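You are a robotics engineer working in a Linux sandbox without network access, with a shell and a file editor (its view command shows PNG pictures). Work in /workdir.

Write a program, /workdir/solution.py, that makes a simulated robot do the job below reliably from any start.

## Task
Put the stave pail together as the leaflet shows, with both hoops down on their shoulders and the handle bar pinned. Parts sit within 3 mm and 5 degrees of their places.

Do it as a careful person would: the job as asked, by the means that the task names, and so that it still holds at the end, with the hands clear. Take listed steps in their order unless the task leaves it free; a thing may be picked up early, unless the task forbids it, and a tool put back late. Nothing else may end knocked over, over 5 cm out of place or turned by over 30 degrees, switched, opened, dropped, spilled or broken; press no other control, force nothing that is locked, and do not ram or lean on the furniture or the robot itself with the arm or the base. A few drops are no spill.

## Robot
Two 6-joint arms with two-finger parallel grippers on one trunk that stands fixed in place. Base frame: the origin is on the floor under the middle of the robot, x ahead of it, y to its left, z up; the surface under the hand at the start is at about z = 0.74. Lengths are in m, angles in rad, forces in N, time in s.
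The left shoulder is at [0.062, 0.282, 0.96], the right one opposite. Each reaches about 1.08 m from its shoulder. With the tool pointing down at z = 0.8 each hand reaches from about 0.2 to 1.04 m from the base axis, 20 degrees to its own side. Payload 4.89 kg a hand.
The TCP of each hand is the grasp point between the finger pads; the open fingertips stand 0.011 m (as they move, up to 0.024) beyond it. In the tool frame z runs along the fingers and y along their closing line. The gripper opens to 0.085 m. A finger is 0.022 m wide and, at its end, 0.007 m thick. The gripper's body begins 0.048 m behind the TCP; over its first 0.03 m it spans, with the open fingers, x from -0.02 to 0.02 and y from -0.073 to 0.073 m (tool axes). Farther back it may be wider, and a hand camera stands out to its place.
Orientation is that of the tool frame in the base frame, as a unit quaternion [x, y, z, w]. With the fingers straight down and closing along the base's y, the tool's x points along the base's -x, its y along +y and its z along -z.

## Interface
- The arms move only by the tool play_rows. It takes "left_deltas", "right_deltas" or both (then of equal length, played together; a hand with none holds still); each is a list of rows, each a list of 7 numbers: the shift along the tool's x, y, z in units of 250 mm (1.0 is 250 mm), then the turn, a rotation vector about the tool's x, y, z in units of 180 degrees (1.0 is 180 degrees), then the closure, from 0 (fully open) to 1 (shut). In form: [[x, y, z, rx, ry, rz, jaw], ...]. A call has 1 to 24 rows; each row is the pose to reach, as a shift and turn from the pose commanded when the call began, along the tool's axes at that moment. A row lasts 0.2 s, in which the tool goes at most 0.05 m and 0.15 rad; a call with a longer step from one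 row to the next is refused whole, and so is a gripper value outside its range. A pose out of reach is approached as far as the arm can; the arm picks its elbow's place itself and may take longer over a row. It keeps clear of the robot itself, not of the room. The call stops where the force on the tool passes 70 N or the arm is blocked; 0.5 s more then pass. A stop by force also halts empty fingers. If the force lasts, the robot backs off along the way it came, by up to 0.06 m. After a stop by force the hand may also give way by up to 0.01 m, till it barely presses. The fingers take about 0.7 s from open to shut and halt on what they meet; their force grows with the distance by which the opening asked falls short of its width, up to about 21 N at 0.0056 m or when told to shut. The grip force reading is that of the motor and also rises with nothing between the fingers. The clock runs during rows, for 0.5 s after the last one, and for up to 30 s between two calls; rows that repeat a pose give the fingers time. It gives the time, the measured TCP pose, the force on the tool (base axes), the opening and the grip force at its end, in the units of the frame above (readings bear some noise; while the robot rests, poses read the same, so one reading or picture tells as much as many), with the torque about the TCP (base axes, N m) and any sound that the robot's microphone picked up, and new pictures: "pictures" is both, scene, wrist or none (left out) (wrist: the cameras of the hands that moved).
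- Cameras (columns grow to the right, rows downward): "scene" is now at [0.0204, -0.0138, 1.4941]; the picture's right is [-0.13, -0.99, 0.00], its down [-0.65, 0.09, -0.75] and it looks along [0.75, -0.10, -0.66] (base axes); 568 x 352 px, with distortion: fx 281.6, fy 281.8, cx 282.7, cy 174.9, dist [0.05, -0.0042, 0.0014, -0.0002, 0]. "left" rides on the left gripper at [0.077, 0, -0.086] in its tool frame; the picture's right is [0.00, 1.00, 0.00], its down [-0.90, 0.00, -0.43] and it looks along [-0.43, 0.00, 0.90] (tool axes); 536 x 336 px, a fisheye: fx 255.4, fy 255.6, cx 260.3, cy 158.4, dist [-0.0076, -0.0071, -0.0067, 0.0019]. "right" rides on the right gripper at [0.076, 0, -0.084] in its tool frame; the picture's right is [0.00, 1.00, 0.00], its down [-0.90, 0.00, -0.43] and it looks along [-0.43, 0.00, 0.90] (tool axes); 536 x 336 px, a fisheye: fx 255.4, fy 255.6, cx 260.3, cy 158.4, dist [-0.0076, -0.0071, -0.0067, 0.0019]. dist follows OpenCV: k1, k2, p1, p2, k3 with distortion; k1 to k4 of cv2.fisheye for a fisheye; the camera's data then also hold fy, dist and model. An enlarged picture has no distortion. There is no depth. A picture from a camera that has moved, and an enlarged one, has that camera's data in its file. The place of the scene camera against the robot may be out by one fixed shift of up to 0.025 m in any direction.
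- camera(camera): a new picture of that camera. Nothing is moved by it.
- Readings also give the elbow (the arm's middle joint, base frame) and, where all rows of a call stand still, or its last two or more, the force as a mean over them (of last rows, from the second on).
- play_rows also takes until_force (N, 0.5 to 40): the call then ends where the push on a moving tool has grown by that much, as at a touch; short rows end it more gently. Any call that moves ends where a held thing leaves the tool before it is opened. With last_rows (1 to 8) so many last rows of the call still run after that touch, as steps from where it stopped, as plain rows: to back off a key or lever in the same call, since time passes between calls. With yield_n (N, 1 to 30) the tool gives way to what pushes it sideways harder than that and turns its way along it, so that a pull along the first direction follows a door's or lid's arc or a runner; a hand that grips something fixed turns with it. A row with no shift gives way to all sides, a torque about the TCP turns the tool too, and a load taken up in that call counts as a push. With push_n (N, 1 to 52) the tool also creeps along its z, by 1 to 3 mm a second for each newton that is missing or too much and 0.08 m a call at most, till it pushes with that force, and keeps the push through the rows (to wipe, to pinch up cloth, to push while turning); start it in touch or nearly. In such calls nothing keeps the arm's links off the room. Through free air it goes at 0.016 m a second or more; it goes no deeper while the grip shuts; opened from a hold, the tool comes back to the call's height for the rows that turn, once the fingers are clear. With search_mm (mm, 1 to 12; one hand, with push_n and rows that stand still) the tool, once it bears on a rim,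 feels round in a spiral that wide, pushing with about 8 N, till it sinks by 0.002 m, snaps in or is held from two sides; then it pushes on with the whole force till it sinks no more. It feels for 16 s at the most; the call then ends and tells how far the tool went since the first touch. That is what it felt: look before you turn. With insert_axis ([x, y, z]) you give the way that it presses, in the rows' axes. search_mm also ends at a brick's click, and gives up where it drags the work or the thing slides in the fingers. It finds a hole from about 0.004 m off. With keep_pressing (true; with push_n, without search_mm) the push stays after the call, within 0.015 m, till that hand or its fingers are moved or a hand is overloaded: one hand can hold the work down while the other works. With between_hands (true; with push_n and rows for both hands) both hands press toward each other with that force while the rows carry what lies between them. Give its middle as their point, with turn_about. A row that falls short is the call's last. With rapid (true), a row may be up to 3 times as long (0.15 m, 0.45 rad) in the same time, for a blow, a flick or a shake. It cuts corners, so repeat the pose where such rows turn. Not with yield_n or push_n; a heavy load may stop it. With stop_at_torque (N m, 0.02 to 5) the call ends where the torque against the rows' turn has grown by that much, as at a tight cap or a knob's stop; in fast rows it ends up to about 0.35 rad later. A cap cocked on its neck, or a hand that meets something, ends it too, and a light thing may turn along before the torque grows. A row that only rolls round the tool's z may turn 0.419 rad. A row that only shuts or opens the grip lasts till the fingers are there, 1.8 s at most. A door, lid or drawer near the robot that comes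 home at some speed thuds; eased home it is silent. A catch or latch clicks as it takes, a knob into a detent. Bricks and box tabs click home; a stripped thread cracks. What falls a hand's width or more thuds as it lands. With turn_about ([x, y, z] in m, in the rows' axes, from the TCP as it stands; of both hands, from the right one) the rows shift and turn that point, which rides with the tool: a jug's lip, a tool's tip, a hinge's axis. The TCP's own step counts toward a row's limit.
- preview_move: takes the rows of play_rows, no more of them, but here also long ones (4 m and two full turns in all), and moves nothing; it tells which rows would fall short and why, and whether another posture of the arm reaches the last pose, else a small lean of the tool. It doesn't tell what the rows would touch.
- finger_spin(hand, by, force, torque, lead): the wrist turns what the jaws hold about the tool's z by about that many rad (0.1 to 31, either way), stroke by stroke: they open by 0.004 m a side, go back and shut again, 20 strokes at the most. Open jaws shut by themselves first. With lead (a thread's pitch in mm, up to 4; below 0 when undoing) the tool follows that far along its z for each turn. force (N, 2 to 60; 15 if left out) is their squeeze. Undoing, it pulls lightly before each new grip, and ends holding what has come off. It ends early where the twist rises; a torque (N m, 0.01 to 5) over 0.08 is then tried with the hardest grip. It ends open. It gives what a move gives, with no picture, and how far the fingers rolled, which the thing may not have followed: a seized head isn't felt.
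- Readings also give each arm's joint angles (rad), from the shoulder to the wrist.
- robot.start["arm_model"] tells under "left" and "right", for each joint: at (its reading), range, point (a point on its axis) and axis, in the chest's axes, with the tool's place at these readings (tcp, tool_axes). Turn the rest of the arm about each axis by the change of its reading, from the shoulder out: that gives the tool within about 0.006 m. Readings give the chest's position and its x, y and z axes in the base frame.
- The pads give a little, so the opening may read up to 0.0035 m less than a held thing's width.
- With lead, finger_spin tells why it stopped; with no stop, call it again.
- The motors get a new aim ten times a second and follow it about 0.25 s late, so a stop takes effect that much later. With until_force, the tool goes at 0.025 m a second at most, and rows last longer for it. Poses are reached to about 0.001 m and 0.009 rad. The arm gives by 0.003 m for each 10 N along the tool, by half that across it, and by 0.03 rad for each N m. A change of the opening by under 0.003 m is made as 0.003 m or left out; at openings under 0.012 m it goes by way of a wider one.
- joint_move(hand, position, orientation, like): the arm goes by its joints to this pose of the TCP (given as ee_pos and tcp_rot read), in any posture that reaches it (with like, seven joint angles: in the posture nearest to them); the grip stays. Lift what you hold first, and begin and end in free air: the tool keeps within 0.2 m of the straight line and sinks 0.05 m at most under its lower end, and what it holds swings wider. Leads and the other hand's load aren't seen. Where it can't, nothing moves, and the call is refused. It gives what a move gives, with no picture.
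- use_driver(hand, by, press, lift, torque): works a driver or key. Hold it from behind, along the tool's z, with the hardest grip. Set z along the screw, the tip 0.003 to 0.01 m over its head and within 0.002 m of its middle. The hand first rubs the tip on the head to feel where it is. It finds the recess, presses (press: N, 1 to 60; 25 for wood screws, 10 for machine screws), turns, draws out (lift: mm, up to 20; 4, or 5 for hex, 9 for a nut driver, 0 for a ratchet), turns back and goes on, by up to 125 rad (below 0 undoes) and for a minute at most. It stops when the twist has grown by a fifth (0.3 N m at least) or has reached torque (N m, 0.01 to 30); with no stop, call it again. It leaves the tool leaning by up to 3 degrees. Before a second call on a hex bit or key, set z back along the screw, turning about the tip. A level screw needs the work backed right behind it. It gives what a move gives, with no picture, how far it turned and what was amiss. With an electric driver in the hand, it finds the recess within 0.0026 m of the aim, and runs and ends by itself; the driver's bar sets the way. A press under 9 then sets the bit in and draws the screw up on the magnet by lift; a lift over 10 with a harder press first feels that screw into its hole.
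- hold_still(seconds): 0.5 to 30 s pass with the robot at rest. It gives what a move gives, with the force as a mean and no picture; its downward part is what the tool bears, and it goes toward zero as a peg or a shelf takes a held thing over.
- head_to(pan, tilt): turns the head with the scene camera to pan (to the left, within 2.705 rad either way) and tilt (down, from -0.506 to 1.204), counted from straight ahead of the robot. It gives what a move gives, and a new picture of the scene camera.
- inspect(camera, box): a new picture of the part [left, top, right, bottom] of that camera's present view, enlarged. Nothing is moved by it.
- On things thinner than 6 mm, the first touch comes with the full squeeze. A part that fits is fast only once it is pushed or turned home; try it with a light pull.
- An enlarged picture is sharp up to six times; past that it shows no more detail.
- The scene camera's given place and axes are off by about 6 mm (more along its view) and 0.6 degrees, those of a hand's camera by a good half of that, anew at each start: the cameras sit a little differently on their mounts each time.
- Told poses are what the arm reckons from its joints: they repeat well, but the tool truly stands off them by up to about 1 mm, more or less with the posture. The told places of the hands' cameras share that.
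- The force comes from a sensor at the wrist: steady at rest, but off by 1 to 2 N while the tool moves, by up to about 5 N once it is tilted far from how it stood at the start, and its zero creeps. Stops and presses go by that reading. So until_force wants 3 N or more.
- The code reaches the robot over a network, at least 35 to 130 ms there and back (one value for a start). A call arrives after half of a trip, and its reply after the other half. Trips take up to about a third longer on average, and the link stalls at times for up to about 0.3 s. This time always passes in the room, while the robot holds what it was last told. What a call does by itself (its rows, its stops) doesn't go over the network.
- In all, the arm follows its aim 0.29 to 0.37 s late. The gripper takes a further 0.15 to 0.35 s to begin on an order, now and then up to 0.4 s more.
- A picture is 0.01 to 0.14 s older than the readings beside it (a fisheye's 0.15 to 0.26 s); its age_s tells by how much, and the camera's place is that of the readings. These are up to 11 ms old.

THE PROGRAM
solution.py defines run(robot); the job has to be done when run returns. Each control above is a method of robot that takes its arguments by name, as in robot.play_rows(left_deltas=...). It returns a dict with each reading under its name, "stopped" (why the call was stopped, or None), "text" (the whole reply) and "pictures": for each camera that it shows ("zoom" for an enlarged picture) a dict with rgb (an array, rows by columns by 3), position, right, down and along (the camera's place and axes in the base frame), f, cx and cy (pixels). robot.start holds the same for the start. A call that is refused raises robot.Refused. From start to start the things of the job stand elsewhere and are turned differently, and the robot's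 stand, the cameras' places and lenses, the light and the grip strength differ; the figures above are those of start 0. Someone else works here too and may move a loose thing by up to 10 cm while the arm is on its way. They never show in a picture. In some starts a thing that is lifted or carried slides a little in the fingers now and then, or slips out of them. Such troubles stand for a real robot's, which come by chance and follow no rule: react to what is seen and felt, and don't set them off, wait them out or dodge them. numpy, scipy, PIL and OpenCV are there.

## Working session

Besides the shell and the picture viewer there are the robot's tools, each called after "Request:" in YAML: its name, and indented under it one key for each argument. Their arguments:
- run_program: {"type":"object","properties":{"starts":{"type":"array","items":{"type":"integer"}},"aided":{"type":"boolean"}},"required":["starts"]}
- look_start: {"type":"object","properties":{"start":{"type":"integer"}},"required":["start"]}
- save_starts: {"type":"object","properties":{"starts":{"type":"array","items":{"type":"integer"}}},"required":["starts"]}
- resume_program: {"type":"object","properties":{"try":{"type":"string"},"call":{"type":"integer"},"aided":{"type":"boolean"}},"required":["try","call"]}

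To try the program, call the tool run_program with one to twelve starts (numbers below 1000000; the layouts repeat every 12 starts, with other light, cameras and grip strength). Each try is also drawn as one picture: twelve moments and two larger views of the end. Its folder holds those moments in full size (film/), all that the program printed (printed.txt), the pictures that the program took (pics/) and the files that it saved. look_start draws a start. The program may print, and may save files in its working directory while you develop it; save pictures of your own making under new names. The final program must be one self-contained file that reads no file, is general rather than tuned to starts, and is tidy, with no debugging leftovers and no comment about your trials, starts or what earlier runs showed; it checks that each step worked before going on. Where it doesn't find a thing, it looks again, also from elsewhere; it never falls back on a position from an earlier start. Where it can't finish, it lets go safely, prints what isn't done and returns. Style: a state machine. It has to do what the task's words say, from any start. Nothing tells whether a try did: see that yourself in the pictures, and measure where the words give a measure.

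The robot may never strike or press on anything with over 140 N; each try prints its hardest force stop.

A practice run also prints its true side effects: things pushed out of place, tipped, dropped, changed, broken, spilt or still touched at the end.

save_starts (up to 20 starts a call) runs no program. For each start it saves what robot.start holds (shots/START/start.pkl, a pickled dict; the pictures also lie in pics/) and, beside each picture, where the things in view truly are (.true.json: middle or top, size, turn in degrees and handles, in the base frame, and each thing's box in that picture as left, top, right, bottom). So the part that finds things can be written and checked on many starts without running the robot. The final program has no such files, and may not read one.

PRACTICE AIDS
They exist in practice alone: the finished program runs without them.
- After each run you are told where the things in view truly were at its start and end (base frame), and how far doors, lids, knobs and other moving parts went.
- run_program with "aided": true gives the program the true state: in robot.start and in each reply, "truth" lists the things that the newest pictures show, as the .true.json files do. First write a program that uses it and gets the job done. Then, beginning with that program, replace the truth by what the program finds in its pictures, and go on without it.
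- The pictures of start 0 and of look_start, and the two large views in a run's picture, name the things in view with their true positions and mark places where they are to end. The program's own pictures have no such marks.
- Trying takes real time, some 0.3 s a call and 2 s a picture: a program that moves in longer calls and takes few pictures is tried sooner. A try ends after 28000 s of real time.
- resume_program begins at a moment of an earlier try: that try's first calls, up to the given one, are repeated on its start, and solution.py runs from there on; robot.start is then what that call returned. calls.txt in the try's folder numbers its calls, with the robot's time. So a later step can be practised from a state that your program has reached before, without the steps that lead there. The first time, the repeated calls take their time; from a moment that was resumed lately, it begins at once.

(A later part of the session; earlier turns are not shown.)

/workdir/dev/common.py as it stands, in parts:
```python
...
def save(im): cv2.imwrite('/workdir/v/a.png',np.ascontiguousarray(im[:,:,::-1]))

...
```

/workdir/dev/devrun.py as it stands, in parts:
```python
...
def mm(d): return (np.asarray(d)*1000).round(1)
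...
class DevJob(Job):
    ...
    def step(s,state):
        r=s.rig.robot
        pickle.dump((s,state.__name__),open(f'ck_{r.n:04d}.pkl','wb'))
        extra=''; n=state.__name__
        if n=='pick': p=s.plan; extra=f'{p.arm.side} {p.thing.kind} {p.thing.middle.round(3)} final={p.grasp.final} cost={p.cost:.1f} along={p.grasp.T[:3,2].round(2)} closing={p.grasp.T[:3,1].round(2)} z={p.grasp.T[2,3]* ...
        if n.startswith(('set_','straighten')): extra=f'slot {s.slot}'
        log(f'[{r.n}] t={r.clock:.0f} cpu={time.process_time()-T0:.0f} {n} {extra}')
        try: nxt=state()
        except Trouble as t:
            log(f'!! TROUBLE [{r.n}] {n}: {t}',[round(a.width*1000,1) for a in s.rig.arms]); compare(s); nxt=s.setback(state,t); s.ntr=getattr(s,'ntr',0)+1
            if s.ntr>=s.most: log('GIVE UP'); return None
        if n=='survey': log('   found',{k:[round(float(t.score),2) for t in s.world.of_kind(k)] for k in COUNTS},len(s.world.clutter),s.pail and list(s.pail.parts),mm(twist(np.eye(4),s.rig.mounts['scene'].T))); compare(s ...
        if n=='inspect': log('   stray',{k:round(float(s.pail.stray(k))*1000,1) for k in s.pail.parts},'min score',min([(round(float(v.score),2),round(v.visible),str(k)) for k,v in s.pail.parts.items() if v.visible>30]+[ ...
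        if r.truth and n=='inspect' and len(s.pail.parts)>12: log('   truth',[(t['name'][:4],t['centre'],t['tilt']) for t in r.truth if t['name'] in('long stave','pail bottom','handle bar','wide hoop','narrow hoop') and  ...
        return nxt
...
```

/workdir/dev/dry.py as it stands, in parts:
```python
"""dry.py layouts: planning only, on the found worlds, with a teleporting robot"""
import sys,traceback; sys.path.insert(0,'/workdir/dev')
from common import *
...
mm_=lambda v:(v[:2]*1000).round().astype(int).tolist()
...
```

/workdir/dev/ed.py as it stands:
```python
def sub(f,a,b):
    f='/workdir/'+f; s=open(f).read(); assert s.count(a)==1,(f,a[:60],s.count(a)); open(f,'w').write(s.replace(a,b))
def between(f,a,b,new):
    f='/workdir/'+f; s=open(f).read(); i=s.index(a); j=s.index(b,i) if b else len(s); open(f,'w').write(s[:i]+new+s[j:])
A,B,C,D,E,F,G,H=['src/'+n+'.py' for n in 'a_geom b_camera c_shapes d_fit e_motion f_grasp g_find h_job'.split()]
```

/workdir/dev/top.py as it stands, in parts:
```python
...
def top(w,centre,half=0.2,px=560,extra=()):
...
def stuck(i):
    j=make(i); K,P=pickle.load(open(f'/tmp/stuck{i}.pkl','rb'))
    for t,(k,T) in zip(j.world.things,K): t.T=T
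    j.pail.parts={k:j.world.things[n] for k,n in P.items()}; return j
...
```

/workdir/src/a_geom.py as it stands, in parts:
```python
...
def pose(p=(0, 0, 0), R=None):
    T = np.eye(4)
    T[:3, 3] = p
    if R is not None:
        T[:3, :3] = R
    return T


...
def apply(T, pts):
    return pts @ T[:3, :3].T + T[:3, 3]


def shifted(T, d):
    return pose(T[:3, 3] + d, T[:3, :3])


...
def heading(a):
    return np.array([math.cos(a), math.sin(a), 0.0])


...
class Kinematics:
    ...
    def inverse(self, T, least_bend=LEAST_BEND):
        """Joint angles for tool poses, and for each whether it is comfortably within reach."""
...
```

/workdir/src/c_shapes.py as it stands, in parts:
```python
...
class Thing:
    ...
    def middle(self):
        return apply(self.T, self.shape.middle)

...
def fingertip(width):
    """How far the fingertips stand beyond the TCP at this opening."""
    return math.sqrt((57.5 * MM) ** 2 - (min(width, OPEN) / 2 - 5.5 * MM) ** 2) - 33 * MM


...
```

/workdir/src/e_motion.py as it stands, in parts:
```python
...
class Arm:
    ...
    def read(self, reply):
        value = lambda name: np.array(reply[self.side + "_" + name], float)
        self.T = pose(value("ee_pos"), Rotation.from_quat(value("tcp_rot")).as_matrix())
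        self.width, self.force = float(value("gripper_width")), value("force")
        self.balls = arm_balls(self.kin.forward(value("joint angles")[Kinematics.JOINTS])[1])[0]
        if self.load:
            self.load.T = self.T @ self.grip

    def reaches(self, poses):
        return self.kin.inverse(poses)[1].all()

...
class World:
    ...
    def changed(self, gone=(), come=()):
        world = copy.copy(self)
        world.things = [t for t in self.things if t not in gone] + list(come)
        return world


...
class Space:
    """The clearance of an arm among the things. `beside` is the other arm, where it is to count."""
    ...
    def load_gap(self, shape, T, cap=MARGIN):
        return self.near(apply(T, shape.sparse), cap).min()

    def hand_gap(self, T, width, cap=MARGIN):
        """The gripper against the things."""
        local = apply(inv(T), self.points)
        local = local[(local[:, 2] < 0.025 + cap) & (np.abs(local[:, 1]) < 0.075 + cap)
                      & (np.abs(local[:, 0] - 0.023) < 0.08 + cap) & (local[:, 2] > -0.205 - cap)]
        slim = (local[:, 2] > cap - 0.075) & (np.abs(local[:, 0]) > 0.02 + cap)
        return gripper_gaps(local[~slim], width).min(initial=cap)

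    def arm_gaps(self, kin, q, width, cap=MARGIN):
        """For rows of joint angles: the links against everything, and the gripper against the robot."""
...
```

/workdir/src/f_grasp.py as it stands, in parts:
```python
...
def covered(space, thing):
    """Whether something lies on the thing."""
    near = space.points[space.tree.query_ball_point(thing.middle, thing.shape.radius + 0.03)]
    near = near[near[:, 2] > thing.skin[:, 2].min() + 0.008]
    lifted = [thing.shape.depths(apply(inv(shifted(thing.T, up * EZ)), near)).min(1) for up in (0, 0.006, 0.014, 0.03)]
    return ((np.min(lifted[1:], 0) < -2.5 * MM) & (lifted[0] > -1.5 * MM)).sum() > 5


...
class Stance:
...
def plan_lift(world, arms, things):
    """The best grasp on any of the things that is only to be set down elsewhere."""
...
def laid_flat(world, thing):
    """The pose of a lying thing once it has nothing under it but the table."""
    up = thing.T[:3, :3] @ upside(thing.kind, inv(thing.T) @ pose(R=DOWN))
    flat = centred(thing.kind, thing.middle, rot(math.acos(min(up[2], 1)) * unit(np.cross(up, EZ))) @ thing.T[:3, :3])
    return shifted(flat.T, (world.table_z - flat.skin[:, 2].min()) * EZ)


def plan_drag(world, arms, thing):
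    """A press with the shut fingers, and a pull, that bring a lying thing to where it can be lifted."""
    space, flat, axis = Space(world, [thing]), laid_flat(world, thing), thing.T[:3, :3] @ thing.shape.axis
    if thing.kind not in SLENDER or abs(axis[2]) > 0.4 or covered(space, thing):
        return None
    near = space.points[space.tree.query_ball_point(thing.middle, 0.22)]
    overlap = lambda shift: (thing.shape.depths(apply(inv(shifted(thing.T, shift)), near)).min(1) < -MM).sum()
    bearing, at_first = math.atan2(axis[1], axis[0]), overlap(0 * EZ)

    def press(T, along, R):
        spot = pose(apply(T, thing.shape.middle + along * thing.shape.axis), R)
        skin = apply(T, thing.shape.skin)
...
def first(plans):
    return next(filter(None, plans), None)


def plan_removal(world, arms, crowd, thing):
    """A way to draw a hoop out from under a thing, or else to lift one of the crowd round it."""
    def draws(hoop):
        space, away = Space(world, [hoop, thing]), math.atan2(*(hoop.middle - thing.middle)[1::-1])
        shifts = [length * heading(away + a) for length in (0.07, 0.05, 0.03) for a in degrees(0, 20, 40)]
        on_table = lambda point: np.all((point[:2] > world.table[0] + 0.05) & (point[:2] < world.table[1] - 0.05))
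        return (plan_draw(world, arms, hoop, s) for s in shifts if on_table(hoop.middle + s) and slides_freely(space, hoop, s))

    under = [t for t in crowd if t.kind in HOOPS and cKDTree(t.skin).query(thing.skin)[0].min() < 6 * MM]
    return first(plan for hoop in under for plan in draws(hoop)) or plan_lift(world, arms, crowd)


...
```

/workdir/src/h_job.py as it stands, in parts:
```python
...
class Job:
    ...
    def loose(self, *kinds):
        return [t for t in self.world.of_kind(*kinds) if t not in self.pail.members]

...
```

```bash
cd /workdir; cat > dev/t38.py <<'E'
import sys; sys.path.insert(0,'/workdir/dev')
from top import *
import f_grasp
j=stuck(6); w=j.world; arms=j.rig.arms; thing=j.loose('long')[0]
w=w.changed(j.pail.parts.values())
save(top(w,thing.middle,0.2,600))
space=Space(w,[thing]); flat=laid_flat(w,thing); axis=thing.T[:3,2]; b=math.atan2(axis[1],axis[0])
def press(T, along, R):
    spot = pose(apply(T, thing.shape.middle + along * thing.shape.axis), R)
    skin = apply(T, thing.shape.skin)
    under = np.all(np.abs(apply(inv(spot), skin)[:, :2]) < [12 * MM, 8 * MM], 1)
    return pose([*spot[:2, 3], skin[under, 2].max(initial=w.table_z) + fingertip(0.0)], R)
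for a in (4,5):
  shift=0.04*heading(b+a*math.pi/6); print(shift, space.load_gap(thing.shape,shifted(flat,shift)), plan_lift(w.changed([thing]),arms,[thing.at(shifted(flat,shift))]))
  for along in (0,0.027,0.054):
   for k in range(4):
    R=rot((b+k*math.pi/2)*EZ)@DOWN; T=press(thing.T,along,R)
    poses=[shifted(T,up*EZ) for up in (0.05,0.02,0)]+[shifted(press(flat,along,R),t*shift) for t in (0.6,1)]
    print(along,k,mm_(np.array([T[2,3],0])),[round(space.hand_gap(T,0.0)*1000) for T in poses],[(arm.reaches(poses),round(space.arm_gaps(arm.kin,arm.kin.inverse(poses)[0],0.0).min()*1000)) for arm in arms])
E
OMP_NUM_THREADS=1 python dev/t38.py
```

```text
[ 0.0282 -0.0283  0.    ] 0.0005502744133926283 None
0 0 [793, 0] [25, 25, 13, 1, 7] [(np.True_, 25), (np.False_, 25)]
0 1 [795, 0] [25, 25, 14, 0, 5] [(np.True_, 25), (np.False_, 25)]
0 2 [793, 0] [25, 25, 13, 1, 7] [(np.True_, 25), (np.False_, 25)]
0 3 [795, 0] [25, 25, 14, 0, 5] [(np.True_, 25), (np.False_, 25)]
0.027 0 [791, 0] [25, 25, 12, -4, -4] [(np.True_, 25), (np.True_, 25)]
0.027 1 [792, 0] [25, 25, 12, -3, -4] [(np.True_, 25), (np.True_, 25)]
0.027 2 [791, 0] [25, 25, 12, -4, -4] [(np.True_, 25), (np.True_, 25)]
0.027 3 [792, 0] [25, 25, 12, -3, -4] [(np.True_, 25), (np.True_, 25)]
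0.054 0 [789, 0] [25, 25, 21, -2, -3] [(np.True_, 25), (np.True_, 25)]
0.054 1 [793, 0] [25, 25, 23, -1, -3] [(np.True_, 25), (np.True_, 25)]
0.054 2 [789, 0] [25, 25, 21, -2, -3] [(np.True_, 25), (np.True_, 25)]
0.054 3 [793, 0] [25, 25, 23, -1, -3] [(np.True_, 25), (np.True_, 25)]
[ 0.0386 -0.0104  0.    ] 0.0003402950416598815 None
0 0 [793, 0] [25, 25, 13, 12, 19] [(np.True_, 25), (np.False_, 25)]
0 1 [795, 0] [25, 25, 14, 11, 20] [(np.True_, 25), (np.False_, 25)]
0 2 [793, 0] [25, 25, 13, 12, 19] [(np.True_, 25), (np.False_, 25)]
0 3 [795, 0] [25, 25, 14, 11, 20] [(np.True_, 25), (np.False_, 25)]
0.027 0 [791, 0] [25, 25, 12, -2, -2] [(np.True_, 25), (np.False_, 25)]
0.027 1 [792, 0] [25, 25, 12, 0, -1] [(np.True_, 25), (np.False_, 25)]
0.027 2 [791, 0] [25, 25, 12, -2, -2] [(np.True_, 25), (np.False_, 25)]
0.027 3 [792, 0] [25, 25, 12, 0, -1] [(np.True_, 25), (np.False_, 25)]
0.054 0 [789, 0] [25, 25, 21, -1, -4] [(np.True_, 25), (np.True_, 25)]
0.054 1 [793, 0] [25, 25, 23, -2, -3] [(np.True_, 25), (np.True_, 25)]
0.054 2 [789, 0] [25, 25, 21, -1, -4] [(np.True_, 25), (np.True_, 25)]
0.054 3 [793, 0] [25, 25, 23, -2, -3] [(np.True_, 25), (np.True_, 25)]
```

View /workdir/v/a.png

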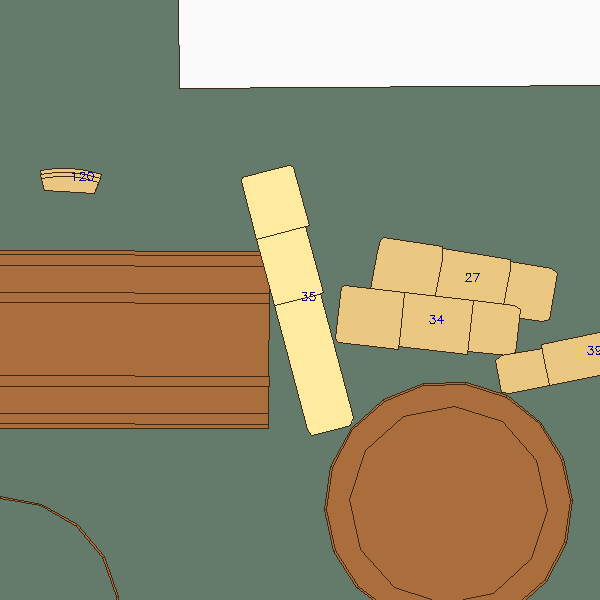

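```bash
cd /workdir; cat > /tmp/p.py <<'E'
import sys,re; sys.path.insert(0,'/workdir/dev')
from ed import *
sub(F,' or abs(axis[2]) > 0.4 or covered(space, thing):',' or abs(axis[2]) > 0.4:')
sub(F,'''    return first(plan for hoop in under for plan in draws(hoop)) or plan_lift(world, arms, crowd)
''','''    return (first(plan for hoop in under for plan in draws(hoop)) or plan_lift(world, arms, crowd)
            or first(plan_drag(world, arms, t) for t in crowd))
''')
sub(F,'or else to lift one of the crowd round it."""','or else to lift or drag one of the crowd round it."""')
E
python /tmp/p.py; cd dev; export OMP_NUM_THREADS=1; python dry.py 6
```

```text
6  Ls0.0/park(clear_site 12s)/drag[40, -6]short/surv Ls0.7/park/drag[40, -5]short/surv Rs0.0/park/drag[28, -28]long/surv/drag[39, 8]short/surv Rp0.5/park Ll6.0/hand Rl6.0/hand Ls0.4 Rs0.4 Rs1.1 Ls1.1 Rs1.5 Rs0.4 Ls0.4 Rs5.1/hand Ls5.1/hand Ls6.1/hand Lw0.8 Ln0.8 Lb1.1 Rp0.9 cpu 65 motion 534
```

```bash
cd /workdir; python - <<'E'
s=open('/workdir/dev/devrun.py').read()
s=s.replace("        if n.startswith(('set_','straighten'))","        if n in('drag','draw'): p=s.plan; extra=f'{p.arm.side} {p.thing.kind} {p.thing.middle.round(3)} shift={mm(p.shift)} cost={p.cost:.1f}'\n        if n.startswith(('set_','straighten'))")
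open('/workdir/dev/devrun.py','w').write(s)
E
cat dev/sm; cp dev/fresh.py solution.py; cat solution.py
```

```text
#!/bin/bash
# sm RUN: short summary of each try
for d in /workdir/runs/$1*/; do echo "== $(basename $d) $(grep -c '^\[' $d/log.txt) states; last: $(grep '^\[\|^END' $d/log.txt | tail -1 | cut -c1-60)"; grep '^!!\|Error\|SOUND\|OFF' $d/log.txt | cut -c1-${3:-190} | head -${2:-12}; done
import sys
sys.path.insert(0,'/workdir/dev')
from devrun import *
def run(robot): fresh(robot)
```

Request:
run_program:
  starts: [40,42,43,37]
  aided: true

```text
start 40: the program ran to its end; ended at 1099 s after 679 calls; force stops 0; side effects: none; picture: runs/032_start40/film.png
truly, at the start (base frame, m): pail bottom middle [0.752, -0.015, 0.754], turned -99.0 degrees; short stave middle [0.886, 0.071, 0.8], turned 12.0 degrees; short stave middle [0.898, -0.009, 0.8], turned -165.0 degrees; short stave middle [0.923, -0.306, 0.8], turned -24.0 degrees; long stave middle [0.738, -0.265, 0.755], turned 177.0 degrees; short stave middle [0.901, -0.156, 0.8], turned 131.0 degrees; short stave middle [0.795, -0.42, 0.8], turned -52.0 degrees; short stave middle [0.66, 0.108, 0.8], turned 4.0 degrees; short stave middle [0.918, -0.105, 0.8], turned 1.0 degrees; short stave middle [0.752, 0.321, 0.8], turned -87.0 degrees; long stave middle [0.804, 0.348, 0.75], turned 15.0 degrees; short stave middle [0.82, 0.175, 0.809], turned 173.0 degrees; short stave middle [0.979, 0.252, 0.8], turned -46.0 degrees; wide hoop middle [0.613, 0.263, 0.752], turned -49.0 degrees; narrow hoop middle [0.641, -0.29, 0.747], turned -90.0 degrees; handle bar middle [0.573, -0.003, 0.747], turned -73.0 degrees
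truly, at the end (base frame, m): pail bottom middle [0.752, -0.015, 0.754], turned -99.0 degrees; short stave middle [0.681, -0.005, 0.814], turned -99.0 degrees; short stave middle [0.725, 0.051, 0.814], turned -158.0 degrees; short stave middle [0.779, -0.083, 0.814], turned 21.0 degrees; long stave middle [0.742, -0.088, 0.843], turned -8.0 degrees; short stave middle [0.824, -0.026, 0.814], turned 82.0 degrees; short stave middle [0.819, 0.011, 0.814], turned 112.0 degrees; short stave middle [0.808, -0.061, 0.814], turned 52.0 degrees; short stave middle [0.696, 0.029, 0.814], turned -128.0 degrees; short stave middle [0.686, -0.042, 0.814], turned -70.0 degrees; long stave middle [0.763, 0.056, 0.843], turned 172.0 degrees; short stave middle [0.797, 0.041, 0.814], turned 142.0 degrees; short stave middle [0.707, -0.072, 0.814], turned -40.0 degrees; wide hoop middle [0.753, -0.016, 0.808], turned -41.0 degrees; narrow hoop middle [0.753, -0.016, 0.85], turned -25.0 degrees; handle bar middle [0.751, -0.021, 0.91], turned -98.0 degrees
Once more: the pin has shifted in the hand
The pail is together.

start 42: the program ran to its end; ended at 1409 s after 825 calls; force stops 2, the hardest at 70 N; side effects: none; picture: runs/032_start42/film.png
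truly, at the start (base frame, m): pail bottom middle [0.661, 0.043, 0.754], turned 12.0 degrees; short stave middle [0.708, -0.373, 0.8], turned -156.0 degrees; short stave middle [0.885, -0.063, 0.8], turned -127.0 degrees; short stave middle [0.824, -0.367, 0.8], turned 101.0 degrees; long stave middle [0.616, -0.343, 0.753], turned 175.0 degrees; short stave middle [0.761, -0.049, 0.759], turned 11.0 degrees; short stave middle [0.701, -0.091, 0.8], turned 5.0 degrees; short stave middle [0.857, 0.052, 0.8], turned -157.0 degrees; short stave middle [0.783, 0.056, 0.756], turned 174.0 degrees; short stave middle [0.877, 0.294, 0.8], turned 86.0 degrees; long stave middle [0.797, 0.141, 0.757], turned 105.0 degrees; short stave middle [0.819, 0.441, 0.8], turned 80.0 degrees; short stave middle [0.812, 0.032, 0.747], turned -11.0 degrees; wide hoop middle [0.586, 0.341, 0.752], turned 30.0 degrees; narrow hoop middle [0.571, -0.214, 0.747], turned -176.0 degrees; handle bar middle [0.51, 0.078, 0.747], turned 100.0 degrees
truly, at the end (base frame, m): pail bottom middle [0.661, 0.043, 0.754], turned 12.0 degrees; short stave middle [0.715, 0.09, 0.814], turned 132.0 degrees; short stave middle [0.615, 0.098, 0.814], turned -138.0 degrees; short stave middle [0.729, 0.019, 0.814], turned 71.0 degrees; long stave middle [0.648, 0.114, 0.843], turned -168.0 degrees; short stave middle [0.606, -0.004, 0.814], turned -49.0 degrees; short stave middle [0.708, -0.011, 0.814], turned 41.0 degrees; short stave middle [0.684, 0.112, 0.814], turned 162.0 degrees; short stave middle [0.748, -0.452, 0.748], turned 86.0 degrees; short stave middle [0.731, 0.056, 0.814], turned 101.0 degrees; long stave middle [0.675, -0.028, 0.843], turned 11.0 degrees; short stave middle [0.638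, -0.026, 0.814], turned -19.0 degrees; short stave middle [0.593, 0.066, 0.814], turned -109.0 degrees; wide hoop middle [0.586, 0.341, 0.752], turned 30.0 degrees; narrow hoop middle [0.571, -0.214, 0.747], turned -176.0 degrees; handle bar middle [0.51, 0.078, 0.747], turned 100.0 degrees
drag: the fingers do not come down on the short stave
drag: the fingers do not come down on the short stave
pick: the fingers did not close on the short stave
pick: the fingers did not close on the short stave

start 43: the program ran to its end; ended at 1214 s after 771 calls; force stops 0; side effects: none; picture: runs/032_start43/film.png
truly, at the start (base frame, m): pail bottom middle [0.813, 0.014, 0.754], turned -41.0 degrees; short stave middle [0.812, -0.254, 0.809], turned 94.0 degrees; short stave middle [0.978, -0.249, 0.8], turned 76.0 degrees; short stave middle [1.045, -0.251, 0.8], turned -103.0 degrees; long stave middle [0.873, -0.411, 0.746], turned 113.0 degrees; short stave middle [0.649, -0.113, 0.8], turned 58.0 degrees; short stave middle [0.822, -0.371, 0.8], turned 43.0 degrees; short stave middle [0.99, 0.3, 0.8], turned 10.0 degrees; short stave middle [0.91, 0.195, 0.8], turned 50.0 degrees; short stave middle [0.794, 0.19, 0.809], turned -32.0 degrees; long stave middle [0.872, 0.268, 0.756], turned 178.0 degrees; short stave middle [0.803, 0.304, 0.809], turned 154.0 degrees; short stave middle [0.764, 0.44, 0.8], turned 2.0 degrees; wide hoop middle [0.599, 0.307, 0.752], turned 138.0 degrees; narrow hoop middle [0.65, -0.307, 0.747], turned 96.0 degrees; handle bar middle [0.569, 0.04, 0.747], turned 75.0 degrees
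truly, at the end (base frame, m): pail bottom middle [0.786, 0.015, 0.754], turned -40.0 degrees; short stave middle [0.856, 0.002, 0.814], turned 81.0 degrees; short stave middle [0.718, -0.009, 0.814], turned -70.0 degrees; short stave middle [0.731, 0.061, 0.814], turned -130.0 degrees; long stave middle [0.799, 0.086, 0.843], turned 169.0 degrees; short stave middle [0.81, -0.052, 0.814], turned 19.0 degrees; short stave middle [0.84, -0.032, 0.814], turned 49.0 degrees; short stave middle [0.739, -0.04, 0.814], turned -40.0 degrees; short stave middle [0.832, 0.071, 0.814], turned 139.0 degrees; short stave middle [0.761, 0.083, 0.814], turned -160.0 degrees; long stave middle [0.773, -0.055, 0.843], turned -10.0 degrees; short stave middle [0.715, 0.028, 0.814], turned -100.0 degrees; short stave middle [0.854, 0.039, 0.814], turned 111.0 degrees; wide hoop middle [0.787, 0.014, 0.808], turned 80.0 degrees; narrow hoop middle [0.787, 0.015, 0.85], turned 143.0 degrees; handle bar middle [0.785, 0.009, 0.909], turned -100.0 degrees
Once more: the stave is not down in the groove
Once more: the short stave has shifted in the hand
The pail is together.

start 37: the program ran to its end; ended at 980 s after 634 calls; force stops 0; side effects: none; picture: runs/032_start37/film.png
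truly, at the start (base frame, m): pail bottom middle [0.835, 0.038, 0.754], turned -87.0 degrees; short stave middle [0.98, -0.344, 0.8], turned 7.0 degrees; short stave middle [0.786, -0.147, 0.8], turned 152.0 degrees; short stave middle [0.705, 0.041, 0.8], turned -84.0 degrees; long stave middle [0.719, -0.133, 0.829], turned 22.0 degrees; short stave middle [0.588, 0.105, 0.8], turned -80.0 degrees; short stave middle [1.043, -0.244, 0.8], turned 80.0 degrees; short stave middle [0.957, 0.424, 0.8], turned -86.0 degrees; short stave middle [0.699, 0.123, 0.8], turned -156.0 degrees; short stave middle [0.886, 0.413, 0.8], turned -33.0 degrees; long stave middle [0.764, 0.195, 0.761], turned 116.0 degrees; short stave middle [0.968, -0.105, 0.8], turned -128.0 degrees; short stave middle [0.696, -0.055, 0.8], turned 150.0 degrees; wide hoop middle [0.656, 0.303, 0.752], turned 79.0 degrees; narrow hoop middle [0.673, -0.284, 0.747], turned 178.0 degrees; handle bar middle [0.639, 0.071, 0.747], turned -91.0 degrees
truly, at the end (base frame, m): pail bottom middle [0.781, 0.026, 0.754], turned -81.0 degrees; short stave middle [0.848, 0.001, 0.814], turned 69.0 degrees; short stave middle [0.736, 0.081, 0.814], turned -140.0 degrees; short stave middle [0.837, 0.072, 0.814], turned 130.0 degrees; long stave middle [0.793, -0.045, 0.843], turned 9.0 degrees; short stave middle [0.827, -0.029, 0.814], turned 39.0 degrees; short stave middle [0.711, 0.014, 0.814], turned -81.0 degrees; short stave middle [0.726, -0.019, 0.814], turned -51.0 degrees; short stave middle [0.852, 0.039, 0.814], turned 100.0 degrees; short stave middle [0.756, -0.041, 0.814], turned -21.0 degrees; long stave middle [0.77, 0.098, 0.843], turned -170.0 degrees; short stave middle [0.714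, 0.051, 0.814], turned -110.0 degrees; short stave middle [0.807, 0.093, 0.814], turned 160.0 degrees; wide hoop middle [0.783, 0.026, 0.808], turned 11.0 degrees; narrow hoop middle [0.782, 0.026, 0.85], turned 140.0 degrees; handle bar middle [0.783, 0.021, 0.909], turned -81.0 degrees
Once more: the handle bar sticks
The pail is together.
```

```bash
cd /workdir; dev/sm 032; grep -v "adj\|stray\|down True\| inspect\| choose\| carry\| set_stave\|found" runs/032_start42/log.txt | cut -c1-220 | head -120
```

```text
== 032_start37 103 states; last: END 979.8
   OFF [('short', [0.827, -0.03, 0.814], 0, 4)]
!! retry [563] the handle bar sticks [-34.4   0.6  -0.3  -1.9   5.4 -17.9]
   OFF [('short', [0.827, -0.029, 0.814], 0, 3)]
== 032_start40 96 states; last: END 1098.7
   OFF [('long', [0.804, 0.348, 0.75], 89, 3), ('short', [0.82, 0.175, 0.809], 0, 9)]
   OFF [('short', [0.82, 0.175, 0.809], 0, 9)]
   OFF [('short', [0.82, 0.175, 0.809], 0, 9)]
   OFF [('short', [0.82, 0.175, 0.809], 0, 9)]
   OFF [('short', [0.82, 0.175, 0.809], 0, 9)]
   OFF [('short', [0.824, -0.026, 0.814], 0, 3)]
!! retry [658] the pin has shifted in the hand [ -2.5   1.7   0.8   5.7  86.1 -19.2]
== 032_start42 94 states; last: END 1408.8
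   OFF [('short', [0.812, 0.032, 0.747], 93, 9)]
!! TROUBLE [93] drag: the fingers do not come down on the short stave [0.0, 85.3]
   OFF [('short', [0.812, 0.032, 0.747], 94, 5)]
   OFF [('short', [0.74, -0.494, 0.748], 90, 4)]
!! TROUBLE [357] drag: the fingers do not come down on the short stave [0.0, 84.9]
   OFF [('short', [0.761, -0.051, 0.748], 90, 10), ('short', [0.74, -0.494, 0.748], 90, 4)]
   OFF [('short', [0.74, -0.494, 0.748], 90, 4)]
   OFF [('short', [0.74, -0.494, 0.748], 90, 4)]
   OFF [('short', [0.74, -0.494, 0.748], 90, 4)]
   OFF [('short', [0.74, -0.494, 0.748], 90, 4)]
   OFF [('short', [0.74, -0.494, 0.748], 90, 4)]
   OFF [('short', [0.74, -0.494, 0.748], 90, 4)]
== 032_start43 109 states; last: END 1214.0
   OFF [('long', [0.905, 0.311, 0.748], 90, 4)]
!! retry [336] the stave is not down in the groove [-0.5  1.3 14.1  6.1  2.4  1.1]
!! retry [409] the short stave has shifted in the hand [ -1.5   3.3   0.1  18.5 -34.6   3. ]
[0] t=0 cpu=0 survey 
   OFF [('short', [0.812, 0.032, 0.747], 93, 9)]
[65] t=117 cpu=35 clear_site 
[65] t=117 cpu=43 pick left short [0.857 0.052 0.8  ] final=True cost=0.0 along=[ 0.  0. -1.] closing=[0. 1. 0.] z=117 open=30 park=True
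   closed 73 10.5 [ 0.4 -0.6  0.6]
[77] t=139 cpu=43 park 
   stop 81 stopped in row 7 (left hand): touch; the commanded pose now lies on the row's line, as far l [ 0.7 -0.1  0.6] [0.7122 0.4925 0.8577]
[85] t=153 cpu=44 clear_site 
[85] t=153 cpu=56 drag left short [0.809 0.032 0.755] shift=[ 14.5 -37.3   0. ] cost=5.8
   closed 87 0.0 [ 0.  -0.4  0. ]
!! TROUBLE [93] drag: the fingers do not come down on the short stave [0.0, 85.3]
   OFF [('short', [0.812, 0.032, 0.747], 94, 5)]
[93] t=179 cpu=57 recover 
[94] t=183 cpu=57 survey 
[158] t=300 cpu=88 clear_site 
[158] t=300 cpu=97 drag right short [0.811 0.032 0.748] shift=[39.2 -8.   0. ] cost=4.7
   closed 160 0.0 [ 0.1  0.2 -0.4]
   stop 166 stopped in row 12 (right hand): touch; the commanded pose now lies on the row's line, as f r [-0.5 -0.3  1.2] [0.8127 0.032  0.779 ]
[168] t=327 cpu=97 survey 
[233] t=447 cpu=129 clear_site 
[233] t=447 cpu=134 pick right short [0.782 0.056 0.749] final=False cost=0.8 along=[ 0. -1.  0.] closing=[-1. -0. -0.] z=20 open=54 park=True
   closed 241 40.9 [ 0.4  0.3 -0.1]
[245] t=467 cpu=134 park 
   stop 249 stopped in row 7 (right hand): touch; the commanded pose now lies on the row's line, as fa r [0.7 0.  0.5] [ 0.78   -0.4984  0.7689]
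[253] t=482 cpu=135 clear_site 
[253] t=482 cpu=136 drag left long [0.797 0.141 0.757] shift=[ 38.6 -10.4   0. ] cost=0.7
   closed 255 0.0 [-0.4 -0.9  0.1]
   stop 261 stopped in row 12 (left hand): touch; the commanded pose now lies on the row's line, as fa l [-0.4 -0.4  0.4] [0.7968 0.1407 0.7895]
[263] t=502 cpu=136 survey 
   OFF [('short', [0.74, -0.494, 0.748], 90, 4)]
[328] t=622 cpu=169 clear_site 
[328] t=622 cpu=174 pick left short [0.839 0.026 0.747] final=False cost=0.8 along=[0.   0.97 0.26] closing=[-1. -0. -0.] z=49 open=60 park=True
   closed 336 39.1 [ 0.8 -1.1 -0.6]
[340] t=642 cpu=175 park 
   stop 345 stopped in row 7 (left hand): touch; the commanded pose now lies on the row's line, as far l [-0.8 -1.4  1. ] [0.5813 0.5185 0.7673]
[349] t=658 cpu=175 clear_site 
[349] t=658 cpu=177 drag left short [ 0.761 -0.049  0.759] shift=[39.2  7.8  0. ] cost=0.5
   closed 351 0.0 [-0.8 -1.8  0.2]
!! TROUBLE [357] drag: the fingers do not come down on the short stave [0.0, 84.9]
   OFF [('short', [0.761, -0.051, 0.748], 90, 10), ('short', [0.74, -0.494, 0.748], 90, 4)]
[357] t=673 cpu=177 recover 
[358] t=677 cpu=177 survey 
   OFF [('short', [0.74, -0.494, 0.748], 90, 4)]
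[423] t=798 cpu=212 clear_site 
[423] t=798 cpu=213 pick right pin [ 0.629 -0.083  0.747] final=True cost=0.2 along=[-0.91 -0.   -0.42] closing=[-0. -1. -0.] z=50 open=34 park=True
   closed 431 13.9 [ 1.  -1.6 -0.4]
[435] t=815 cpu=214 park 
   stop 439 stopped in row 7 (right hand): touch; the commanded pose now lies on the row's line, as fa r [ 0.5 -1.3  0.2] [ 0.5924 -0.4716  0.7686]
[443] t=828 cpu=215 clear_site 
[443] t=828 cpu=216 pick right long [ 0.616 -0.344  0.754] final=False cost=6.0 along=[ 0.    0.97 -0.26] closing=[-1. -0. -0.] z=76 open=60 park=False
   closed 450 39.1 [ 0.8 -1.5  0.1]
[453] t=842 cpu=217 hand_over 
   closed 461 10.5 [ 0.3 -0.1  0.2]
   stop 472 stopped in row 9 (left hand): touch; the commanded pose now lies on the row's line, as far l [-0.4 -0.8  1.7] [0.6466 0.1102 0.9194]
   OFF [('short', [0.74, -0.494, 0.748], 90, 4)]
[477] t=874 cpu=218 pick left long [0.805 0.135 0.748] final=False cost=6.4 along=[ 0. -1.  0.] closing=[-1. -0. -0.] z=22 open=61 park=False
   closed 485 40.9 [ 0.1 -0.4 -0.1]
[489] t=886 cpu=219 hand_over 
   closed 497 10.5 [ 2.9  1.9 -1. ]
   OFF [('short', [0.74, -0.494, 0.748], 90, 4)]
[515] t=924 cpu=223 pick left short [0.709 0.496 0.8  ] final=True cost=0.4 along=[-0.26  0.   -0.97] closing=[0. 1. 0.] z=119 open=30 park=False
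   closed 522 10.5 [ 0.8 -0.1  0.4]
   stop 531 stopped in row 15 (left hand): touch; the commanded pose now lies on the row's line, as fa l [ 0.3 -1.3  1.7] [0.69   0.1055 0.8726]
   OFF [('short', [0.74, -0.494, 0.748], 90, 4)]
[536] t=955 cpu=227 pick right short [ 0.701 -0.092  0.8  ] final=True cost=0.4 along=[ 0.26  0.   -0.97] closing=[-0. -1. -0.] z=119 open=30 park=False
   closed 544 10.5 [ 0.8 -1.6  0.3]
   OFF [('short', [0.74, -0.494, 0.748], 90, 4)]
[559] t=986 cpu=229 pick right short [ 0.709 -0.374  0.8  ] final=True cost=1.1 along=[ 0.  0. -1.] closing=[0. 1. 0.] z=117 open=30 park=False
   closed 566 10.5 [ 0.5 -0.1 -0.2]
   stop 575 stopped in row 15 (right hand): touch; the commanded pose now lies on the row's line, as f r [ 0.6 -0.6 -0.2] [0.7138 0.088  0.8716]
   OFF [('short', [0.74, -0.494, 0.748], 90, 4)]
[580] t=1015 cpu=231 pick right short [ 0.824 -0.368  0.8  ] final=True cost=1.1 along=[ 0.  0. -1.] closing=[-0. -1. -0.] z=117 open=30 park=False
   closed 588 10.5 [ 0.9 -0.6 -0.2]
   stop 597 stopped in row 15 (right hand): touch; the commanded pose now lies on the row's line, as f r [ 0.4 -1.   0. ] [0.7268 0.0203 0.8717]
   OFF [('short', [0.74, -0.494, 0.748], 90, 4)]
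[602] t=1044 cpu=234 pick left short [0.877 0.294 0.8  ] final=True cost=1.6 along=[ 0.  0. -1.] closing=[0. 1. 0.] z=117 open=30 park=False
   closed 610 10.5 [ 0.1 -1.   0.3]
   OFF [('short', [0.74, -0.494, 0.748], 90, 4)]
[625] t=1075 cpu=236 pick right short [ 0.885 -0.063  0.8  ] final=True cost=0.4 along=[ 0.26  0.   -0.97] closing=[0. 1. 0.] z=119 open=30 park=False
   closed 633 10.5 [ 0.9 -0.2 -0.5]
   OFF [('short', [0.74, -0.494, 0.748], 90, 4)]
[648] t=1106 cpu=239 pick left short [0.819 0.441 0.8  ] final=True cost=0.4 along=[-0.26  0.   -0.97] closing=[-0. -1. -0.] z=119 open=30 park=False
   closed 656 10.5 [-0.6 -1.4  1.3]
   OFF [('short', [0.74, -0.494, 0.748], 90, 4)]
[672] t=1139 cpu=242 pick right short [ 0.761 -0.051  0.748] final=False cost=5.1 along=[ 0. -1.  0.] closing=[1. 0. 0.] z=55 open=60 park=False
   closed 680 39.1 [ 0.2 -1.2  0.6]
[684] t=1157 cpu=242 hand_over 
   closed 692 10.5 [1.9 0.1 0.6]
   OFF [('short', [0.74, -0.494, 0.748], 90, 4)]
[708] t=1190 cpu=245 pick left short [0.588 0.526 0.747] final=False cost=5.8 along=[0.   0.97 0.26] closing=[-1. -0. -0.] z=49 open=60 park=False
   closed 715 39.1 [-0.5 -1.1  0.2]
[718] t=1206 cpu=246 hand_over 
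   closed 726 10.5 [ 3.7 -0.8  0.2]
   OFF [('short', [0.74, -0.494, 0.748], 90, 4)]
[743] t=1248 cpu=250 pick right short [ 0.741 -0.495  0.752] final=False cost=6.4 along=[-0.   -0.87 -0.5 ] closing=[1. 0. 0.] z=66 open=60 park=False
   stop 751 stopped in row 2 (right hand): the force on the tool passed its limit at 70 N (the reading r [ 2.1  0.7 -1.7] [ 0.7344 -0.4983  0.7759]
   closed 751 0.0 [ 2.1  0.7 -1.7]
!! TROUBLE [752] pick: the fingers did not close on the short stave [51.5, 60.1]
   OFF [('short', [0.745, -0.467, 0.748], 90, 28)]
[752] t=1270 cpu=250 recover 
[753] t=1275 cpu=250 survey 
   OFF [('short', [0.745, -0.467, 0.748], 90, 3)]
[818] t=1395 cpu=282 clear_site 
[818] t=1395 cpu=282 pick right short [ 0.746 -0.468  0.751] final=False cost=5.7 along=[ 0. -1.  0.] closing=[-1. -0. -0.] z=65 open=60 park=False
   stop 824 stopped in row 2 (right hand): the force on the tool passed its limit at 70 N (the reading r [0.6 0.4 0.9] [ 0.7423 -0.4717  0.775 ]
   closed 824 0.0 [0.6 0.4 0.9]
!! TROUBLE [825] pick: the fingers did not close on the short stave [85.3, 60.1]
   OFF [('short', [0.748, -0.452, 0.748], 90, 15)]
GIVE UP
END 1408.8
```

```bash
cd /workdir; ls; wc -l src/*; cat build.py; cat dev/fresh.py; cat dev/devrun.py
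```

```text
build.py
dev
pics
runs
shots
solution.py
src
src_bak1
src_bak2
src_bak3
start0
v
      0 src/__pycache__
    170 src/a_geom.py
     97 src/b_camera.py
    321 src/c_shapes.py
    270 src/d_fit.py
    335 src/e_motion.py
    500 src/f_grasp.py
    377 src/g_find.py
    690 src/h_job.py
   2760 total
"""Joins src/*.py into solution.py"""
import glob,re,sys
parts=[]
for f in sorted(glob.glob('/workdir/src/?_*.py')):
    parts.append(re.sub(r'^from \w+ import \*  # dev\n+','',open(f).read(),flags=re.M).rstrip('\n'))
open(sys.argv[1] if len(sys.argv)>1 else '/workdir/solution.py','w').write('\n\n\n'.join(parts)+'\n')
import sys
sys.path.insert(0,'/workdir/dev')
from devrun import *
def run(robot): fresh(robot)
"""Dev harness: logs, checkpoints for resume_program, oracle survey."""
import os
for _k in('OMP_NUM_THREADS','OPENBLAS_NUM_THREADS'): os.environ[_k]='1'
import sys, os, time, pickle, traceback, glob, importlib
sys.path.insert(0,'/workdir/src'); sys.path.insert(0,'/workdir/dev')
import h_job, d_fit, e_motion
from h_job import *
np.set_printoptions(precision=4,suppress=True,linewidth=200)
LOG=None; T0=time.process_time()
def log(*a):
    global LOG
    if LOG is None: LOG=open('log.txt','a')
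    print(*a,file=LOG,flush=True)
class Proxy:
    def __init__(s,robot,n=0): s.r=robot; s.n=n; s.start=robot.start; s.Refused=robot.Refused; s.clock=0; s.truth=None; s.last=None
    def __getattr__(s,name):
        if name.startswith('__'): raise AttributeError(name)
        f=getattr(s.r,name)
        def call(**k):
            s.n+=1; r=f(**k); s.clock=r.get('clock',s.clock)
            if r.get('truth'): s.truth=r['truth']
            if 'clock' in r: s.last=r
            if r.get('stopped'):
                h='left' if 'left_deltas' in k else 'right'
                log('   stop',s.n,r['stopped'][:150].replace('the force on the tool changed by as much as was asked','touch')[:90],h[0],np.round(r[h+'_force'],1),np.round(r[h+'_ee_pos'],4))
            if name=='play_rows':
                h='left' if 'left_deltas' in k else 'right'; rows=k[h+'_deltas']
                if len(rows)==2 and rows[0][6]==1 and abs(rows[0][0])+abs(rows[0][2])<1e-9: log('   closed',s.n,round(r[h+'_gripper_width']*1000,1),np.round(r[h+'_force'],1))
            snd=[l for l in r['text'].split('\n') if 'sound' in l or 'heard' in l or 'microphone' in l]
            if snd: log('   SOUND',s.n,snd)
            return r
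        return call
def slim(v):
    import copy
    w=copy.copy(v); w.cache={k:x for k,x in v.cache.items() if k=='gain'}; return w
View.__getstate__=lambda s:{**s.__dict__,'cache':{k:x for k,x in s.cache.items() if k=='gain'}}
def _thing_state(s): return {**s.__dict__,'shape':None if s.kind in SHAPES else s.shape}
def _thing_set(s,d): s.__dict__.update(d); s.shape=s.shape or SHAPES[s.kind]
Thing.__getstate__=_thing_state; Thing.__setstate__=_thing_set
Rig.__getstate__=lambda s:{**s.__dict__,'robot':None}
def mm(d): return (np.asarray(d)*1000).round(1)
def install(job):
    """log every adjust with pictures"""
    orig=d_fit.adjust
    def adj(unknowns,views,others=(),*a,**k):
        if not job.verbose: return orig(unknowns,views,others,*a,**k)
        n=job.rig.robot.n
        pickle.dump((unknowns,views,list(others),a,k),open(f'adj_{n:04d}.pkl','wb'))
        r=orig(unknowns,views,others,*a,**k)
        log(f'   adj {n}',len(views),'views',' | '.join(f'{u.things[0].kind} {mm(twist(u.start,u.pivot))} s={u.things[0].score:.2f} v={u.things[0].visible:.0f}' for u in unknowns[:3]))
        return r
    h_job.adjust=adj
    upd=Survey.update
    def update(s):
        pickle.dump((s.world,s.views,s.joined),open(f'survey_{job.rig.robot.n:04d}.pkl','wb')); upd(s)
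    Survey.update=update
def compare(job):
    tr=job.rig.robot.truth
    if not tr: return
    K={'pail bottom':'bottom','short stave':'short','long stave':'long','wide hoop':'wide','narrow hoop':'narrow','handle bar':'bar'}; out=[]
    for t in tr:
        if t['name'] not in K: continue
        c=job.world.of_kind(K[t['name']]); e=min([np.linalg.norm(x.middle-t['centre']) for x in c]+[9])
        if e>0.003: out.append((K[t['name']],t['centre'],t['tilt'],round(e*1000)))
    if out: log('   OFF',out)
class DevJob(Job):
    verbose=True; most=4
    def retry(s,reason):
        log(f'!! retry [{s.rig.robot.n}] {reason}', s.arm.load and mm(twist(s.pail.place(s.slot)@s.way[0 if 'shifted' in reason else -1],s.arm.load.T))); return Job.retry(s,reason)
    def is_down(s):
        r=Job.is_down(s); log('   down',r,mm(twist(s.pail.place(s.slot),s.arm.load.T))); return r
    def step(s,state):
        r=s.rig.robot
        pickle.dump((s,state.__name__),open(f'ck_{r.n:04d}.pkl','wb'))
        extra=''; n=state.__name__
        if n=='pick': p=s.plan; extra=f'{p.arm.side} {p.thing.kind} {p.thing.middle.round(3)} final={p.grasp.final} cost={p.cost:.1f} along={p.grasp.T[:3,2].round(2)} closing={p.grasp.T[:3,1].round(2)} z={p.grasp.T[2,3]*1000:.0f} open={p.opening*1000:.0f} park={bool(s.after_parking)}'
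        if n in('drag','draw'): p=s.plan; extra=f'{p.arm.side} {p.thing.kind} {p.thing.middle.round(3)} shift={mm(p.shift)} cost={p.cost:.1f}'
        if n.startswith(('set_','straighten')): extra=f'slot {s.slot}'
        log(f'[{r.n}] t={r.clock:.0f} cpu={time.process_time()-T0:.0f} {n} {extra}')
        try: nxt=state()
        except Trouble as t:
            log(f'!! TROUBLE [{r.n}] {n}: {t}',[round(a.width*1000,1) for a in s.rig.arms]); compare(s); nxt=s.setback(state,t); s.ntr=getattr(s,'ntr',0)+1
            if s.ntr>=s.most: log('GIVE UP'); return None
        if n=='survey': log('   found',{k:[round(float(t.score),2) for t in s.world.of_kind(k)] for k in COUNTS},len(s.world.clutter),s.pail and list(s.pail.parts),mm(twist(np.eye(4),s.rig.mounts['scene'].T))); compare(s)
        if n=='inspect': log('   stray',{k:round(float(s.pail.stray(k))*1000,1) for k in s.pail.parts},'min score',min([(round(float(v.score),2),round(v.visible),str(k)) for k,v in s.pail.parts.items() if v.visible>30]+[(1,)]),{k:round(float(v.score),2) for k,v in s.pail.parts.items() if k not in s.pail.staves}); compare(s)
        if r.truth and n=='inspect' and len(s.pail.parts)>12: log('   truth',[(t['name'][:4],t['centre'],t['tilt']) for t in r.truth if t['name'] in('long stave','pail bottom','handle bar','wide hoop','narrow hoop') and np.linalg.norm(np.array(t['centre'][:2])-s.pail.bottom.middle[:2])<0.09])
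        return nxt
def resume(robot,run,call,cls=DevJob):
    job,name=pickle.load(open(f'/workdir/runs/{run}/ck_{call:04d}.pkl','rb'))
    job.__class__=cls; job.rig.robot=Proxy(robot,call)
    return job,getattr(job,name)
def drive(job,state,until=None):
    install(job)
    try:
        while state and not (until and until(job,state)): state=job.step(state)
    except Exception: log(traceback.format_exc()); print(traceback.format_exc()[-300:]); return
    log('END',job.rig.robot.clock)
def fresh(robot,until=None):
    job=DevJob(Proxy(robot)); drive(job,job.survey,until)wc: src/__pycache__: Is a directory
```

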